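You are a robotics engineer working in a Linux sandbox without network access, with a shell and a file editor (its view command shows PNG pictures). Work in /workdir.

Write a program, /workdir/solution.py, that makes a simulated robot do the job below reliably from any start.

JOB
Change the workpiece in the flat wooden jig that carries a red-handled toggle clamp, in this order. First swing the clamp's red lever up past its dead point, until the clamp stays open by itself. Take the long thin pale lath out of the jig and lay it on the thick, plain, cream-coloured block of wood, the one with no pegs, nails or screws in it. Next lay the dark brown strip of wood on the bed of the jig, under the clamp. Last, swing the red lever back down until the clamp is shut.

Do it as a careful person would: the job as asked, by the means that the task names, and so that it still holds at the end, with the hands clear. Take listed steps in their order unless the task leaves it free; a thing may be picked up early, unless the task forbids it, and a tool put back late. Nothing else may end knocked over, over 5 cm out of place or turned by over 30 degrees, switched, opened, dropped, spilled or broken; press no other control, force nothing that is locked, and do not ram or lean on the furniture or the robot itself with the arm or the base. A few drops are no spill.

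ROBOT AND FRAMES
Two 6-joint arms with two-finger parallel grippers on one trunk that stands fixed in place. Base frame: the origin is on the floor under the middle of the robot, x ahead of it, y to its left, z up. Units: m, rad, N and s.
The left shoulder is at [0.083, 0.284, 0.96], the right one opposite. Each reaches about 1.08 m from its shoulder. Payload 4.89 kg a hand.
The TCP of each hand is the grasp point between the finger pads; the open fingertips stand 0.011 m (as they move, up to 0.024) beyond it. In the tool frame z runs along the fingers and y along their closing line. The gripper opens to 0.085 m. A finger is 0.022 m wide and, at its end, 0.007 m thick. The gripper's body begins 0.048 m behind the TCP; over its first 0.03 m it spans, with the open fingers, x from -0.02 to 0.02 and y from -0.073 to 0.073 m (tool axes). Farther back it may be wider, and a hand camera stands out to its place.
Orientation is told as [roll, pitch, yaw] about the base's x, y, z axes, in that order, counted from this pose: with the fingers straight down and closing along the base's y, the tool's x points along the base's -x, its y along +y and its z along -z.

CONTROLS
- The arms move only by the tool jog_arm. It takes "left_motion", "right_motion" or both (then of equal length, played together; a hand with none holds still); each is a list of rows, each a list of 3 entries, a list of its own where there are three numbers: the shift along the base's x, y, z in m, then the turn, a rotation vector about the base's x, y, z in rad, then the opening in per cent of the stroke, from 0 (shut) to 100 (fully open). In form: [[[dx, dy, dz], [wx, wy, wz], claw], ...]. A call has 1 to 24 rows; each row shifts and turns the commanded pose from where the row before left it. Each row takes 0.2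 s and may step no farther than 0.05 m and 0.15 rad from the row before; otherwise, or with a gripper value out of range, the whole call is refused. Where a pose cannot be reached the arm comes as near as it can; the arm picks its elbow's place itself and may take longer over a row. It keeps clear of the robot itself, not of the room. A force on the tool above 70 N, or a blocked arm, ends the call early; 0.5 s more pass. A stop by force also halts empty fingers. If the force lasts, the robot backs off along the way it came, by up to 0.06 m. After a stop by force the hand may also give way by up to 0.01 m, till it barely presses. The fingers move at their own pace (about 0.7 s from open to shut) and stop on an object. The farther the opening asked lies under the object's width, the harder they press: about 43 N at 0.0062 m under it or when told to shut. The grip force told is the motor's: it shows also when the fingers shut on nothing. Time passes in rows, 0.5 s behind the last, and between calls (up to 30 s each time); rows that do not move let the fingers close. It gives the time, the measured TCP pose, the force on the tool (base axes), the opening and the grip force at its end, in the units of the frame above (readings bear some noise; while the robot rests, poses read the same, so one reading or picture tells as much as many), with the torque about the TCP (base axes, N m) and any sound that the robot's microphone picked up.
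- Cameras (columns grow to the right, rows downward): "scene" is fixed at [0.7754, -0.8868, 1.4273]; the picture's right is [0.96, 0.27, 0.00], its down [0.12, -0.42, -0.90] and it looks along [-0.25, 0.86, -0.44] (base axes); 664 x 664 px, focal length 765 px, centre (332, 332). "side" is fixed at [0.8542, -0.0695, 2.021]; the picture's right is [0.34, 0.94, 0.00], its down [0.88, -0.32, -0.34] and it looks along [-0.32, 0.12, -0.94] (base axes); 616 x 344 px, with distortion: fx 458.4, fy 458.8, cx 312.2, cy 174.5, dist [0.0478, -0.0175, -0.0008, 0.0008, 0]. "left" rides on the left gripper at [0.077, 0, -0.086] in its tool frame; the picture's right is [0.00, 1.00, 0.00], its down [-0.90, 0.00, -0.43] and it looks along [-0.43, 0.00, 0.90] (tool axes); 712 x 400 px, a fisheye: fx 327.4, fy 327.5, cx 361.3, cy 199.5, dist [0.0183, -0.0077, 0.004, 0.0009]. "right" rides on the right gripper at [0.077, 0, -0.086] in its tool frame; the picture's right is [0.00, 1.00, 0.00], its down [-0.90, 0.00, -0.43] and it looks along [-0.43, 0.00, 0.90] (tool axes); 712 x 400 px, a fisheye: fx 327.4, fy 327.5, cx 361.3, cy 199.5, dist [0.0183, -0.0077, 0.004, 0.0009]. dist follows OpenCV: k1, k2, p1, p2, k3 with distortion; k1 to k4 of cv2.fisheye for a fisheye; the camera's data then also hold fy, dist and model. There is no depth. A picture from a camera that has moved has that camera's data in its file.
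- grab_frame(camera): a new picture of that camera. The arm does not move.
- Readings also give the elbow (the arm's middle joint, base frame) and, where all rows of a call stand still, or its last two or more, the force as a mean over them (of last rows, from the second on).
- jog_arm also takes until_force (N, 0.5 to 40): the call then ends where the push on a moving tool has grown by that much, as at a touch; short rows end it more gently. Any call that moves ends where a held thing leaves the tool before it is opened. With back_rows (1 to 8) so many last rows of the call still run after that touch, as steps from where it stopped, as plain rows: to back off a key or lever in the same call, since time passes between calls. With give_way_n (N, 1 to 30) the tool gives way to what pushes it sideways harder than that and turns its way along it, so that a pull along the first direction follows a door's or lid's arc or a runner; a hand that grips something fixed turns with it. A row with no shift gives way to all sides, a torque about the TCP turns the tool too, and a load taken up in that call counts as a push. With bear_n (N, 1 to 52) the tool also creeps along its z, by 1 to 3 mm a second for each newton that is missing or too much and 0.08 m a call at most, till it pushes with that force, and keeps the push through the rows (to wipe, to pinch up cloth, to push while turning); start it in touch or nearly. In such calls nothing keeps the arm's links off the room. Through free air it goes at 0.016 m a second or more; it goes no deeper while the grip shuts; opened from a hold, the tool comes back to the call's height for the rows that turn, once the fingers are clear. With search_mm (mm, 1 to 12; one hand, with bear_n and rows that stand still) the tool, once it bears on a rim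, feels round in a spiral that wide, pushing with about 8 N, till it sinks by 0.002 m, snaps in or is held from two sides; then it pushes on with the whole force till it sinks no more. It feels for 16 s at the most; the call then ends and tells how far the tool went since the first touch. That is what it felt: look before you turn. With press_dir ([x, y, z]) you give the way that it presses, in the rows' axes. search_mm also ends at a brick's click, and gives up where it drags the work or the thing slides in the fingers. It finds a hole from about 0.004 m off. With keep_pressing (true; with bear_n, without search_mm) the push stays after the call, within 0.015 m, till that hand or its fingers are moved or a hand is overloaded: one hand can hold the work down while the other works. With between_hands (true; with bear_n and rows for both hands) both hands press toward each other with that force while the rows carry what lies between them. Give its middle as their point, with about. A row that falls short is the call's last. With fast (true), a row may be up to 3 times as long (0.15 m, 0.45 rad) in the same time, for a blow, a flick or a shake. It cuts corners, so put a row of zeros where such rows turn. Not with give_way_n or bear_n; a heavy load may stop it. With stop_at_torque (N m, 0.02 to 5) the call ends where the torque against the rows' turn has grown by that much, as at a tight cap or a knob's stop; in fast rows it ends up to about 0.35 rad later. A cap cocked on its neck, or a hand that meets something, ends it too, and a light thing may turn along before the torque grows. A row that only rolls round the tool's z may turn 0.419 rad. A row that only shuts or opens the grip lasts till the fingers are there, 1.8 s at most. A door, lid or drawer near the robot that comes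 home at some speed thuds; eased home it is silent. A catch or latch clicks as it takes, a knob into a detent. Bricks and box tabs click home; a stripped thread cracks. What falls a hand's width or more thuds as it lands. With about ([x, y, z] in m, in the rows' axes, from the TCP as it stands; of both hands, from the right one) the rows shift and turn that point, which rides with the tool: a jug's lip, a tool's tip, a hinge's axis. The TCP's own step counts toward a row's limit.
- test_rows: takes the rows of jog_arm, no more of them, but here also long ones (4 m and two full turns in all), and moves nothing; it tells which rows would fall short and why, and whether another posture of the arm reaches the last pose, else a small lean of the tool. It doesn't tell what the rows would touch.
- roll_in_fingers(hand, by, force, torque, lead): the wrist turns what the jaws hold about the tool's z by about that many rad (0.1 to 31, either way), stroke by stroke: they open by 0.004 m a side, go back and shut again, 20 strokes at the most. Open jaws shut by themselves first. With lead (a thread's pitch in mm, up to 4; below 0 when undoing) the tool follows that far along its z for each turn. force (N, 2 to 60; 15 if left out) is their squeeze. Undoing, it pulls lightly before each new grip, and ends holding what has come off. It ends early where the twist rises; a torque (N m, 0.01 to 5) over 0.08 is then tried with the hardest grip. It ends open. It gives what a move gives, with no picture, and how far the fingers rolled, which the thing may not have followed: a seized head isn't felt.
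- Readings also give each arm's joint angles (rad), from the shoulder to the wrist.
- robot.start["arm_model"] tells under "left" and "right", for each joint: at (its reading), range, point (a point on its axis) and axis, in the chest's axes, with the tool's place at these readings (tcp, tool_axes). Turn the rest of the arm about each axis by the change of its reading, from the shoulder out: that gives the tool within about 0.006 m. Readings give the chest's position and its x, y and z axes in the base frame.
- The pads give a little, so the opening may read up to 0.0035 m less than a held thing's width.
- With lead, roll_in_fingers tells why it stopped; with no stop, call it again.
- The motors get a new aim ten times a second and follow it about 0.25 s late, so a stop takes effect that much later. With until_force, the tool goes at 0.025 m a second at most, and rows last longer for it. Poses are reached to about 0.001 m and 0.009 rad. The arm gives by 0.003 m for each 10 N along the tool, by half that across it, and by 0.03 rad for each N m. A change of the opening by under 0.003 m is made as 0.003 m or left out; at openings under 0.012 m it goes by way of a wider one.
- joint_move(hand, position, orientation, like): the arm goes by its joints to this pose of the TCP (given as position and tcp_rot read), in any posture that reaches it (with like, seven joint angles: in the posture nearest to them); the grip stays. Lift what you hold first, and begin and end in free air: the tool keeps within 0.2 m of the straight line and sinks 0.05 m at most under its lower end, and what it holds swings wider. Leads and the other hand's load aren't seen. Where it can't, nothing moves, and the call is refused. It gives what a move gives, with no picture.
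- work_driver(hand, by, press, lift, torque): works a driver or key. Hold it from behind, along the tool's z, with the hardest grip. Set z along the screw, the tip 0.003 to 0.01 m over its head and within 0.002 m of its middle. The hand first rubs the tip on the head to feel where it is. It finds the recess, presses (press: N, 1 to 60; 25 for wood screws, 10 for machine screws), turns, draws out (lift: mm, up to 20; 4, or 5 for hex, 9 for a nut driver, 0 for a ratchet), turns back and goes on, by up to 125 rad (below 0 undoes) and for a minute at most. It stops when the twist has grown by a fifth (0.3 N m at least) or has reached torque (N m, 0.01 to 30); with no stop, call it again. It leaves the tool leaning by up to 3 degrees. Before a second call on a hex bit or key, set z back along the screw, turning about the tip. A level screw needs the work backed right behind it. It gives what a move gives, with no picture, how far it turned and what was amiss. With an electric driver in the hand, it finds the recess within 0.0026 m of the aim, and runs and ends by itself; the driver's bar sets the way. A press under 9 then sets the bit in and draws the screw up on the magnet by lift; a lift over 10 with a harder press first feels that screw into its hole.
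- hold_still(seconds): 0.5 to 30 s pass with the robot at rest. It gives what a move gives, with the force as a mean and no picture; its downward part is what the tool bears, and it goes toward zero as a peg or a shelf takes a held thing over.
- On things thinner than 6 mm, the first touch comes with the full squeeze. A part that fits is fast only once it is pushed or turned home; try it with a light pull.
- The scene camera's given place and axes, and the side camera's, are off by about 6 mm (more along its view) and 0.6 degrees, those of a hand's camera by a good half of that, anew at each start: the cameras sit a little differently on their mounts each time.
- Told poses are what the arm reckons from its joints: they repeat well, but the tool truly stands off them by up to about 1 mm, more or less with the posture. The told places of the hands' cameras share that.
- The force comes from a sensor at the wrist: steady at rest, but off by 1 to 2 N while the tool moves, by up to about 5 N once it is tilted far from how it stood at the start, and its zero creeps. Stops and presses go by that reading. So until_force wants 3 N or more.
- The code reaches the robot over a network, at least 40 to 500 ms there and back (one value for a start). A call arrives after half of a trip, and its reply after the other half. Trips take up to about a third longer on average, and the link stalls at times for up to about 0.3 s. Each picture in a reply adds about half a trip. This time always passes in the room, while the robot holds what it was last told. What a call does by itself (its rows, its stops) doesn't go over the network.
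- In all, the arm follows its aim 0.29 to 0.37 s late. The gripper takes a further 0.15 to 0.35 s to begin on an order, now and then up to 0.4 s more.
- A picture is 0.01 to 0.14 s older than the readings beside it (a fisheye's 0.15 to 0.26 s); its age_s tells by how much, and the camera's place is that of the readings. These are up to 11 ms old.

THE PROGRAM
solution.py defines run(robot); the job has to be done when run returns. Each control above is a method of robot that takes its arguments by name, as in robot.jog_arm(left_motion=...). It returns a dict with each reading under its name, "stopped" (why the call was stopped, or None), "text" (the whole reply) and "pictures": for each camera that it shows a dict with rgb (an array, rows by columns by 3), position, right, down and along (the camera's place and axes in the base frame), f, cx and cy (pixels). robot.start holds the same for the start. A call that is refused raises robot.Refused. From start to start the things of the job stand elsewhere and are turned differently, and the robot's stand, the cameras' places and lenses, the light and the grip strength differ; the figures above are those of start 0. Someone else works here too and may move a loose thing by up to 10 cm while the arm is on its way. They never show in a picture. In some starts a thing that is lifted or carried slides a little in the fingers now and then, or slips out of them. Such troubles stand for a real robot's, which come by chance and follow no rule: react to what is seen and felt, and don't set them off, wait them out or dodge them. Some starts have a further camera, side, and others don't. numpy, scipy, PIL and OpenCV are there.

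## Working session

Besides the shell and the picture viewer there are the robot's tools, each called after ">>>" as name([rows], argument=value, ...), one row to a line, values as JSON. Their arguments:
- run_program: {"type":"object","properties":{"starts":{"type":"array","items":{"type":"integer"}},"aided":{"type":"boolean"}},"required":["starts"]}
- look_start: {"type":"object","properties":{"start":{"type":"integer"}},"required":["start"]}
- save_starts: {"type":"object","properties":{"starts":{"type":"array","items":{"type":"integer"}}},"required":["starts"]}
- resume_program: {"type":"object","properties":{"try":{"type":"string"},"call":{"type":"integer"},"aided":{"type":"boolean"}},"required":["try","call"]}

Start 0 reads:
clock: 0.0
left_position: [0.4387, 0.3483, 1.2728]
left_tcp_rot: [0.002, 0.0, 0.0]
left_force: [0.0, 0.0, 0.0]
left_ft_torque: [0.0, 0.0, 0.0]
left_opening: 0.0851
left_finger_force: 0.0
left_joint angles: [-0.168, -0.246, 0.0, 1.445, 1.197, 1.573, -0.168]
left_elbow: [-0.041, 0.396, 1.372]
right_position: [0.3687, -0.1192, 1.2925]
right_tcp_rot: [0.0, 0.0, 0.0]
right_force: [0.0, 0.0, 0.0]
right_ft_torque: [0.0, 0.0, 0.0]
right_opening: 0.0851
right_finger_force: 0.1
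right_joint angles: [0.457, -0.12, 0.0, 1.292, 1.171, 1.571, 0.456]
right_elbow: [0.0109, -0.4359, 1.3819]
chest position: [0.0002, -0.0002, 0.9598]
chest axes: [[1.0, -0.0004, 0.0], [0.0004, 1.0, 0.0], [0.0, 0.0, 1.0]]
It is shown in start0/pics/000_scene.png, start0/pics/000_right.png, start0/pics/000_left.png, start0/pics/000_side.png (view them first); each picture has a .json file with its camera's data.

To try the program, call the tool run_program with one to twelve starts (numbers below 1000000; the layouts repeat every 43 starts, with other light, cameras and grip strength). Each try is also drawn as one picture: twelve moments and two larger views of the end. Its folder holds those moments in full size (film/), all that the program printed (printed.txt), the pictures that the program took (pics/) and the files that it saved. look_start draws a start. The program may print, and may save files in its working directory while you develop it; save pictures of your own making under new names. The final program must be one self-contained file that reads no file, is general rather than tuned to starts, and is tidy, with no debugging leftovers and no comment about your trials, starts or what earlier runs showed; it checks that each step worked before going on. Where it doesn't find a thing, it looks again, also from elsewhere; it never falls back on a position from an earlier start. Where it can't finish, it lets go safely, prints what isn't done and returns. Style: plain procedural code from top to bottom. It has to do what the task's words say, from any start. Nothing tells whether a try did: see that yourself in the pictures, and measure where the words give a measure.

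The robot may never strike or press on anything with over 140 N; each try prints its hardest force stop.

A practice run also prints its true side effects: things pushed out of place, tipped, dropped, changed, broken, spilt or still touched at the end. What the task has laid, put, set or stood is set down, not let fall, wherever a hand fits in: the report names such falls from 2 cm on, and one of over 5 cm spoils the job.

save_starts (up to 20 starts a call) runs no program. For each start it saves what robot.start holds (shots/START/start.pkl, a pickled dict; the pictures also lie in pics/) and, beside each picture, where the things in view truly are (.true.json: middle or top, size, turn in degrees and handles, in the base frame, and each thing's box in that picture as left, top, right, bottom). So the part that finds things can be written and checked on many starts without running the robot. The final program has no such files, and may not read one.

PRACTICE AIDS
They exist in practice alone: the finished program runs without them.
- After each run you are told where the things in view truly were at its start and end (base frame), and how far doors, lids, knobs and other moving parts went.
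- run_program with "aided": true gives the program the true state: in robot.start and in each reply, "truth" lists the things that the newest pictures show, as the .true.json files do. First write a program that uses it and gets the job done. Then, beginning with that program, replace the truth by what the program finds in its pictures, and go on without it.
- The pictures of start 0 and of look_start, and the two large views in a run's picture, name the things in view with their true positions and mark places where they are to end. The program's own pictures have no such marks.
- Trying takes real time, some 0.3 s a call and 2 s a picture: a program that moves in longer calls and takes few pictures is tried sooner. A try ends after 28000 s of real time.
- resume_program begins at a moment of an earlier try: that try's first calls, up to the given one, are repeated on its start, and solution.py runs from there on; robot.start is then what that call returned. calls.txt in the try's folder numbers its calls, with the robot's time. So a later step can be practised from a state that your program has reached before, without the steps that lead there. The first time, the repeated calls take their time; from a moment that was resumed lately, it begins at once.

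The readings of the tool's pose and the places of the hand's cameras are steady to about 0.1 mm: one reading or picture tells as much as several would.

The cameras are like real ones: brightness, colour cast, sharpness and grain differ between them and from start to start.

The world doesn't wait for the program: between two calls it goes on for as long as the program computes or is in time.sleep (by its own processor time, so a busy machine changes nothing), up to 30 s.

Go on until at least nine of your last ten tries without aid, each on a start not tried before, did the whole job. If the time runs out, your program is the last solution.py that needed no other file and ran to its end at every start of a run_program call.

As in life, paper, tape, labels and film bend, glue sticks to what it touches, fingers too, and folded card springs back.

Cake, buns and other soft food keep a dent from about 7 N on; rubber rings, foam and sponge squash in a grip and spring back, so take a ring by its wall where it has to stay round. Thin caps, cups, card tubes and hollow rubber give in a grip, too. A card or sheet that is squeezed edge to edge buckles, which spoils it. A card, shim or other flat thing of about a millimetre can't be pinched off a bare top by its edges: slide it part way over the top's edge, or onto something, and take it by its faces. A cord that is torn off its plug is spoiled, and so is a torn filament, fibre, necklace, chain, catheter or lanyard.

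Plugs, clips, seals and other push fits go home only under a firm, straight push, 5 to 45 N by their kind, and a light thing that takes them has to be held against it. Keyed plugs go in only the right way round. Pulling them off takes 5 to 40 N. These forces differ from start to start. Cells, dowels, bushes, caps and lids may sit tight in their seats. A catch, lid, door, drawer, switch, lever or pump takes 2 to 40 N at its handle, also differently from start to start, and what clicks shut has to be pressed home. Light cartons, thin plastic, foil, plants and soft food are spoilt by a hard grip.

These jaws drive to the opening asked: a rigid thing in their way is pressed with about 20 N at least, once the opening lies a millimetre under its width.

```bash
cd /workdir && ls -laR . | head -50 && cat start0/pics/*.json | head -150
```

```text
.:
total 16
drwxr-xr-x  4 agent agent 4096 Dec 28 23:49 .
drwxr-xr-x 22 root  root  4096 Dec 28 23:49 ..
drwxr-xr-x  2 agent agent 4096 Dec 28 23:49 pics
drwxr-xr-x  3 agent agent 4096 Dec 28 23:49 start0

./pics:
total 8
drwxr-xr-x 2 agent agent 4096 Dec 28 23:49 .
drwxr-xr-x 4 agent agent 4096 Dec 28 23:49 ..

./start0:
total 12
drwxr-xr-x 3 agent agent 4096 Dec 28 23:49 .
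drwxr-xr-x 4 agent agent 4096 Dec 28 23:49 ..
drwxr-xr-x 2 agent agent 4096 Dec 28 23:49 pics

./start0/pics:
total 1664
drwxr-xr-x 2 agent agent   4096 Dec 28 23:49 .
drwxr-xr-x 3 agent agent   4096 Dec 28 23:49 ..
-rw-r--r-- 1 agent agent    268 Jan  1  1970 000_left.json
-rw-r--r-- 1 agent agent 371276 Jan  1  1970 000_left.png
-rw-r--r-- 1 agent agent    273 Jan  1  1970 000_right.json
-rw-r--r-- 1 agent agent 399528 Jan  1  1970 000_right.png
-rw-r--r-- 1 agent agent    197 Jan  1  1970 000_scene.json
-rw-r--r-- 1 agent agent 585690 Jan  1  1970 000_scene.png
-rw-r--r-- 1 agent agent    272 Jan  1  1970 000_side.json
-rw-r--r-- 1 agent agent 315400 Jan  1  1970 000_side.png
{"position": [0.3608, 0.3481, 1.3585], "right": [-0.0001, 1.0, 0.0004], "down": [0.9023, -0.0, 0.4311], "along": [0.4311, 0.0004, -0.9023], "f": 327.4, "cx": 361.3, "cy": 199.5, "fy": 327.5, "dist": [0.0183, -0.0077, 0.004, 0.0009], "model": "fisheye", "age_s": 0.222}{"position": [0.2904, -0.1195, 1.3787], "right": [-0.0016, 1.0, -0.0014], "down": [0.9018, 0.0021, 0.4322], "along": [0.4322, -0.0006, -0.9018], "f": 327.4, "cx": 361.3, "cy": 199.5, "fy": 327.5, "dist": [0.0183, -0.0077, 0.004, 0.0009], "model": "fisheye", "age_s": 0.197}{"position": [0.7754, -0.8868, 1.4273], "right": [0.9617, 0.2741, 0.0], "down": [0.1208, -0.4238, -0.8977], "along": [-0.246, 0.8633, -0.4407], "f": 764.7, "cx": 332.0, "cy": 332.0, "age_s": 0.098}{"position": [0.8542, -0.0695, 2.021], "right": [0.339, 0.9408, 0.0], "down": [0.884, -0.3185, -0.3422], "along": [-0.3219, 0.116, -0.9396], "f": 458.4, "cx": 312.2, "cy": 174.5, "fy": 458.8, "dist": [0.0478, -0.0175, -0.0008, 0.0008, 0], "model": "radial", "age_s": 0.11}
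```

View /workdir/start0/pics/000_scene.png

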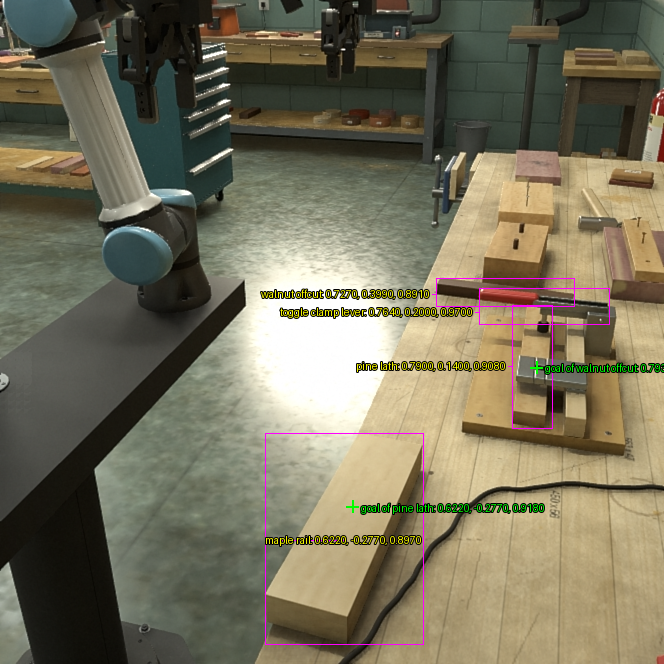

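View /workdir/start0/pics/000_right.png

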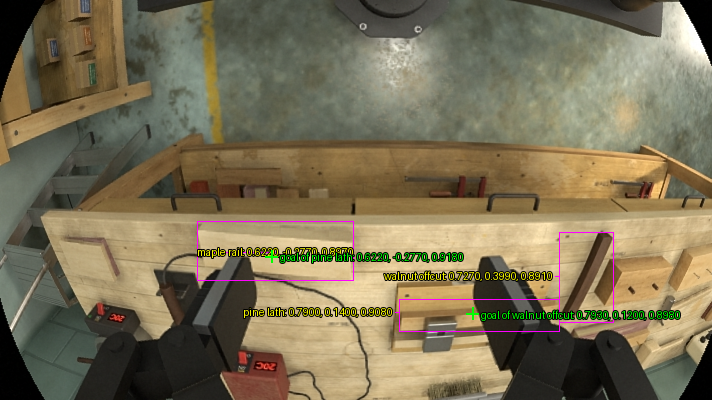

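View /workdir/start0/pics/000_left.png

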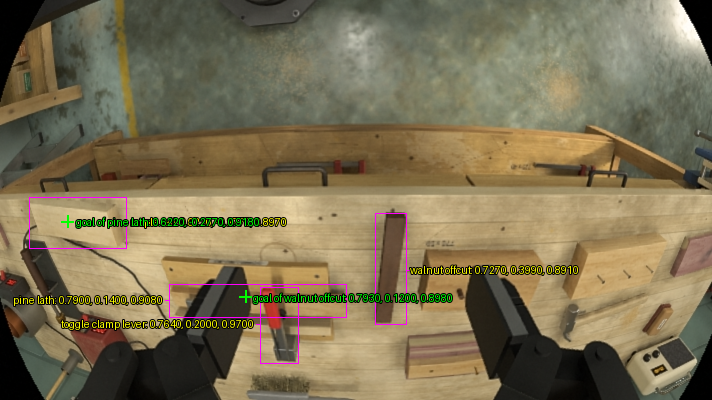

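View /workdir/start0/pics/000_side.png

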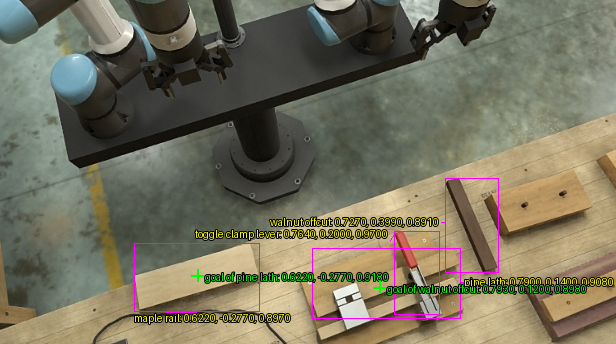

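>>> save_starts(starts=[0,1,2,3,4,5,6,7,8,9,10,11,12,13,14,15,16,17,18,19])

```text
shots/0: start.pkl, pics/000_scene.true.json, pics/000_right.true.json, pics/000_left.true.json, pics/000_side.true.json
shots/1: start.pkl, pics/000_scene.true.json, pics/000_right.true.json, pics/000_left.true.json, pics/000_side.true.json
shots/2: start.pkl, pics/000_scene.true.json, pics/000_right.true.json, pics/000_left.true.json, pics/000_side.true.json
shots/3: start.pkl, pics/000_scene.true.json, pics/000_right.true.json, pics/000_left.true.json, pics/000_side.true.json
shots/4: start.pkl, pics/000_scene.true.json, pics/000_right.true.json, pics/000_left.true.json, pics/000_side.true.json
shots/5: start.pkl, pics/000_scene.true.json, pics/000_right.true.json, pics/000_left.true.json, pics/000_side.true.json
shots/6: start.pkl, pics/000_scene.true.json, pics/000_right.true.json, pics/000_left.true.json, pics/000_side.true.json
shots/7: start.pkl, pics/000_scene.true.json, pics/000_right.true.json, pics/000_left.true.json, pics/000_side.true.json
shots/8: start.pkl, pics/000_scene.true.json, pics/000_right.true.json, pics/000_left.true.json, pics/000_side.true.json
shots/9: start.pkl, pics/000_scene.true.json, pics/000_right.true.json, pics/000_left.true.json, pics/000_side.true.json
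shots/10: start.pkl, pics/000_scene.true.json, pics/000_right.true.json, pics/000_left.true.json, pics/000_side.true.json
shots/11: start.pkl, pics/000_scene.true.json, pics/000_right.true.json, pics/000_left.true.json, pics/000_side.true.json
shots/12: start.pkl, pics/000_scene.true.json, pics/000_right.true.json, pics/000_left.true.json, pics/000_side.true.json
shots/13: start.pkl, pics/000_scene.true.json, pics/000_right.true.json, pics/000_left.true.json, pics/000_side.true.json
shots/14: start.pkl, pics/000_scene.true.json, pics/000_right.true.json, pics/000_left.true.json, pics/000_side.true.json
shots/15: start.pkl, pics/000_scene.true.json, pics/000_right.true.json, pics/000_left.true.json, pics/000_side.true.json
shots/16: start.pkl, pics/000_scene.true.json, pics/000_right.true.json, pics/000_left.true.json, pics/000_side.true.json
shots/17: start.pkl, pics/000_scene.true.json, pics/000_right.true.json, pics/000_left.true.json, pics/000_side.true.json
shots/18: start.pkl, pics/000_scene.true.json, pics/000_right.true.json, pics/000_left.true.json, pics/000_side.true.json
shots/19: start.pkl, pics/000_scene.true.json, pics/000_right.true.json, pics/000_left.true.json, pics/000_side.true.json
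```

```bash
cd /workdir && ls -R shots | head -40; nproc; free -g; python3 -c "import numpy, scipy, cv2, PIL; print(numpy.__version__, scipy.__version__, cv2.__version__, PIL.__version__)"; pip list 2>/dev/null | head -50
```

```text
shots:
0
1
10
11
12
13
14
15
16
17
18
19
2
3
4
5
6
7
8
9

shots/0:
pics
start.pkl

shots/0/pics:
000_left.json
000_left.png
000_left.true.json
000_right.json
000_right.png
000_right.true.json
000_scene.json
000_scene.png
000_scene.true.json
000_side.json
000_side.png
000_side.true.json

2
               total        used        free      shared  buff/cache   available
Mem:               3           0           3           0           0           3
Swap:              0           0           0
2.3.5 1.16.1 4.12.0 12.3.0
```

```bash
cd /workdir && cat shots/0/pics/000_scene.true.json; echo; cat shots/0/pics/000_left.true.json; echo; python3 -c "
import pickle
d=pickle.load(open('shots/0/start.pkl','rb'))
for k,v in d.items():
    if k=='pictures':
        for c,p in v.items():
            print(c,{a:(b if a!='rgb' else b.shape) for a,b in p.items()})
    else: print(k,':',v)
"
```

```text
{"time_s": 0.0, "things": [{"name": "toggle clamp lever", "centre": [0.764, 0.2, 0.97], "handles": [[0.738, 0.2, 0.971]], "moves": "turns", "axis": [0.0, 1.0, 0.0], "pivot": [0.878, 0.2, 0.956], "now": -0.0, "shut_open": [0.0, 80.0], "box": [479, 288, 609, 324]}, {"name": "pine lath", "centre": [0.79, 0.14, 0.908], "size": [0.36, 0.04, 0.02], "yaw": -90.0, "tilt": 0, "foot_top_z": [0.898, 0.918], "box": [512, 305, 552, 428]}, {"name": "maple rail", "centre": [0.622, -0.277, 0.897], "size": [0.28, 0.08, 0.035], "yaw": -94.0, "tilt": 0, "foot_top_z": [0.88, 0.915], "box": [265, 433, 423, 644]}, {"name": "walnut offcut", "centre": [0.727, 0.399, 0.891], "size":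 [0.239, 0.032, 0.022], "yaw": 176.0, "tilt": 0, "foot_top_z": [0.88, 0.902], "box": [436, 278, 574, 306]}, {"name": "dowelling jig bed", "top": [0.793, 0.12, 0.898], "size": [0.32, 0.08], "yaw": -90.0}]}
{"time_s": 0.0, "things": [{"name": "toggle clamp lever", "centre": [0.764, 0.2, 0.97], "handles": [[0.738, 0.2, 0.971]], "moves": "turns", "axis": [0.0, 1.0, 0.0], "pivot": [0.878, 0.2, 0.956], "now": -0.0, "shut_open": [0.0, 80.0], "box": [260, 287, 298, 363]}, {"name": "pine lath", "centre": [0.79, 0.14, 0.908], "size": [0.36, 0.04, 0.02], "yaw": -90.0, "tilt": 0, "foot_top_z": [0.898, 0.918], "box": [169, 284, 346, 317]}, {"name": "maple rail", "centre": [0.622, -0.277, 0.897], "size": [0.28, 0.08, 0.035], "yaw": -94.0, "tilt": 0, "foot_top_z": [0.88, 0.915], "box": [29, 197, 126, 248]}, {"name": "walnut offcut", "centre": [0.727, 0.399, 0.891], "size": [0.239, 0.032, 0.022], "yaw": 176.0, "tilt": 0, "foot_top_z": [0.88, 0.902], "box": [375, 213, 406, 324]}, {"name": "dowelling jig bed", "top": [0.793, 0.12, 0.898], "size": [0.32, 0.08], "yaw": -90.0}]}
stopped : None
text : clock: 0.0
left_position: [0.4387, 0.3483, 1.2728]
left_tcp_rot: [0.002, 0.0, 0.0]
left_force: [0.0, 0.0, 0.0]
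left_ft_torque: [0.0, 0.0, 0.0]
left_opening: 0.0851
left_finger_force: 0.0
left_joint angles: [-0.168, -0.246, 0.0, 1.445, 1.197, 1.573, -0.168]
left_elbow: [-0.041, 0.396, 1.372]
right_position: [0.3687, -0.1192, 1.2925]
right_tcp_rot: [0.0, 0.0, 0.0]
right_force: [0.0, 0.0, 0.0]
right_ft_torque: [0.0, 0.0, 0.0]
right_opening: 0.0851
right_finger_force: 0.1
right_joint angles: [0.457, -0.12, 0.0, 1.292, 1.171, 1.571, 0.456]
right_elbow: [0.0109, -0.4359, 1.3819]
chest position: [0.0002, -0.0002, 0.9598]
chest axes: [[1.0, -0.0004, 0.0], [0.0004, 1.0, 0.0], [0.0, 0.0, 1.0]]
clock : 0.0
left_position : [0.4387, 0.3483, 1.2728]
left_tcp_rot : [0.002, 0.0, 0.0]
left_force : [0.0, 0.0, 0.0]
left_ft_torque : [0.0, 0.0, 0.0]
left_opening : 0.0851
left_finger_force : 0.0
left_joint angles : [-0.168, -0.246, 0.0, 1.445, 1.197, 1.573, -0.168]
left_elbow : [-0.041, 0.396, 1.372]
right_position : [0.3687, -0.1192, 1.2925]
right_tcp_rot : [0.0, 0.0, 0.0]
right_force : [0.0, 0.0, 0.0]
right_ft_torque : [0.0, 0.0, 0.0]
right_opening : 0.0851
right_finger_force : 0.1
right_joint angles : [0.457, -0.12, 0.0, 1.292, 1.171, 1.571, 0.456]
right_elbow : [0.0109, -0.4359, 1.3819]
chest position : [0.0002, -0.0002, 0.9598]
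chest axes : [[1.0, -0.0004, 0.0], [0.0004, 1.0, 0.0], [0.0, 0.0, 1.0]]
scene {'position': array([ 0.7754, -0.8868,  1.4273]), 'right': array([0.9617, 0.2741, 0.    ]), 'down': array([ 0.1208, -0.4238, -0.8977]), 'along': array([-0.246 ,  0.8633, -0.4407]), 'f': 764.7, 'cx': 332.0, 'cy': 332.0, 'age_s': 0.098, 'rgb': (664, 664, 3)}
right {'position': array([ 0.2904, -0.1195,  1.3787]), 'right': array([-0.0016,  1.    , -0.0014]), 'down': array([0.9018, 0.0021, 0.4322]), 'along': array([ 4.322e-01, -6.000e-04, -9.018e-01]), 'f': 327.4, 'cx': 361.3, 'cy': 199.5, 'fy': 327.5, 'dist': array([ 0.0183, -0.0077,  0.004 ,  0.0009]), 'model': 'fisheye', 'age_s': 0.197, 'rgb': (400, 712, 3)}
left {'position': array([0.3608, 0.3481, 1.3585]), 'right': array([-1.e-04,  1.e+00,  4.e-04]), 'down': array([ 0.9023, -0.    ,  0.4311]), 'along': array([ 4.311e-01,  4.000e-04, -9.023e-01]), 'f': 327.4, 'cx': 361.3, 'cy': 199.5, 'fy': 327.5, 'dist': array([ 0.0183, -0.0077,  0.004 ,  0.0009]), 'model': 'fisheye', 'age_s': 0.222, 'rgb': (400, 712, 3)}
side {'position': array([ 0.8542, -0.0695,  2.021 ]), 'right': array([0.339 , 0.9408, 0.    ]), 'down': array([ 0.884 , -0.3185, -0.3422]), 'along': array([-0.3219,  0.116 , -0.9396]), 'f': 458.4, 'cx': 312.2, 'cy': 174.5, 'fy': 458.8, 'dist': array([ 0.0478, -0.0175, -0.0008,  0.0008,  0.    ]), 'model': 'radial', 'age_s': 0.11, 'rgb': (344, 616, 3)}
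arm_model : {'left': {'at': [-0.1679, -0.24679, 0.0, 1.44531, 1.19799, 1.57219, -0.16825], 'range': [[-2.96706, 2.96706], [-1.65806, 1.95477], [0.0, 0.0], [0.03491, 2.86234], [-1.15192, 4.76475], [-2.96706, 2.96706], [-3.05433, 3.05433]], 'point': [[0.06, 0.42, 0.0], [0.0831, 0.2839, 0.0], [0.0831, 0.2839, 0.0], [-0.0412, 0.3957, 0.4121], [0.3188, 0.4568, 0.5547], [0.34, 0.3316, 0.5547], [0.4386, 0.3484, 0.4547]], 'axis': [[0.0, 0.0, -1.0], [-0.1672, 0.9859, 0.0], [0.0, 0.0, 0.0], [-0.1672, 0.9859, 0.0], [0.1672, -0.9859, 0.0], [0.9859, 0.1672, -0.0004], [0.0007, -0.0013, 1.0]], 'slides': [False, False, False, False, False, False, False], 'tcp': [0.4385, 0.3486, 0.3127], 'tool_axes': [[-1.0, 0.0004, 0.0007], [0.0004, 1.0, 0.0013], [-0.0007, 0.0013, -1.0]]}, 'right': {'at': [0.45693, -0.12095, 0.0, 1.29154, 1.17059, 1.57149, 0.45588], 'range': [[-2.96706, 2.96706], [-1.65806, 1.95477], [0.0, 0.0], [0.03491, 2.86234], [-1.15192, 4.76475], [-2.96706, 2.96706], [-3.05433, 3.05433]], 'point': [[0.06, -0.42, 0.0], [-0.0009, -0.2962, 0.0], [-0.0009, -0.2962, 0.0], [0.0109, -0.4363, 0.4219], [0.3349, -0.277, 0.5746], [0.2789, -0.1631, 0.5746], [0.3687, -0.119, 0.4746]], 'axis': [[0.0, 0.0, 1.0], [-0.4412, 0.8974, 0.0], [0.0, 0.0, 0.0], [-0.4412, 0.8974, 0.0], [0.4412, -0.8974, 0.0], [-0.8974, -0.4412, 0.0001], [0.0002, -0.0007, -1.0]], 'slides': [False, False, False, False, False, False, False], 'tcp': [0.3687, -0.1191, 0.3325], 'tool_axes': [[-1.0, -0.001, -0.0002], [-0.001, 1.0, -0.0007], [0.0002, -0.0007, -1.0]]}}
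```

>>> save_starts(starts=[20,21,22,23,24,25,26,27,28,29,30,31])

```text
shots/20: start.pkl, pics/000_scene.true.json, pics/000_right.true.json, pics/000_left.true.json, pics/000_side.true.json
shots/21: start.pkl, pics/000_scene.true.json, pics/000_right.true.json, pics/000_left.true.json, pics/000_side.true.json
shots/22: start.pkl, pics/000_scene.true.json, pics/000_right.true.json, pics/000_left.true.json, pics/000_side.true.json
shots/23: start.pkl, pics/000_scene.true.json, pics/000_right.true.json, pics/000_left.true.json, pics/000_side.true.json
shots/24: start.pkl, pics/000_scene.true.json, pics/000_right.true.json, pics/000_left.true.json, pics/000_side.true.json
shots/25: start.pkl, pics/000_scene.true.json, pics/000_right.true.json, pics/000_left.true.json, pics/000_side.true.json
shots/26: start.pkl, pics/000_scene.true.json, pics/000_right.true.json, pics/000_left.true.json, pics/000_side.true.json
shots/27: start.pkl, pics/000_scene.true.json, pics/000_right.true.json, pics/000_left.true.json, pics/000_side.true.json
shots/28: start.pkl, pics/000_scene.true.json, pics/000_right.true.json, pics/000_left.true.json, pics/000_side.true.json
shots/29: start.pkl, pics/000_scene.true.json, pics/000_right.true.json, pics/000_left.true.json, pics/000_side.true.json
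shots/30: start.pkl, pics/000_scene.true.json, pics/000_right.true.json, pics/000_left.true.json, pics/000_side.true.json
shots/31: start.pkl, pics/000_scene.true.json, pics/000_right.true.json, pics/000_left.true.json, pics/000_side.true.json
```

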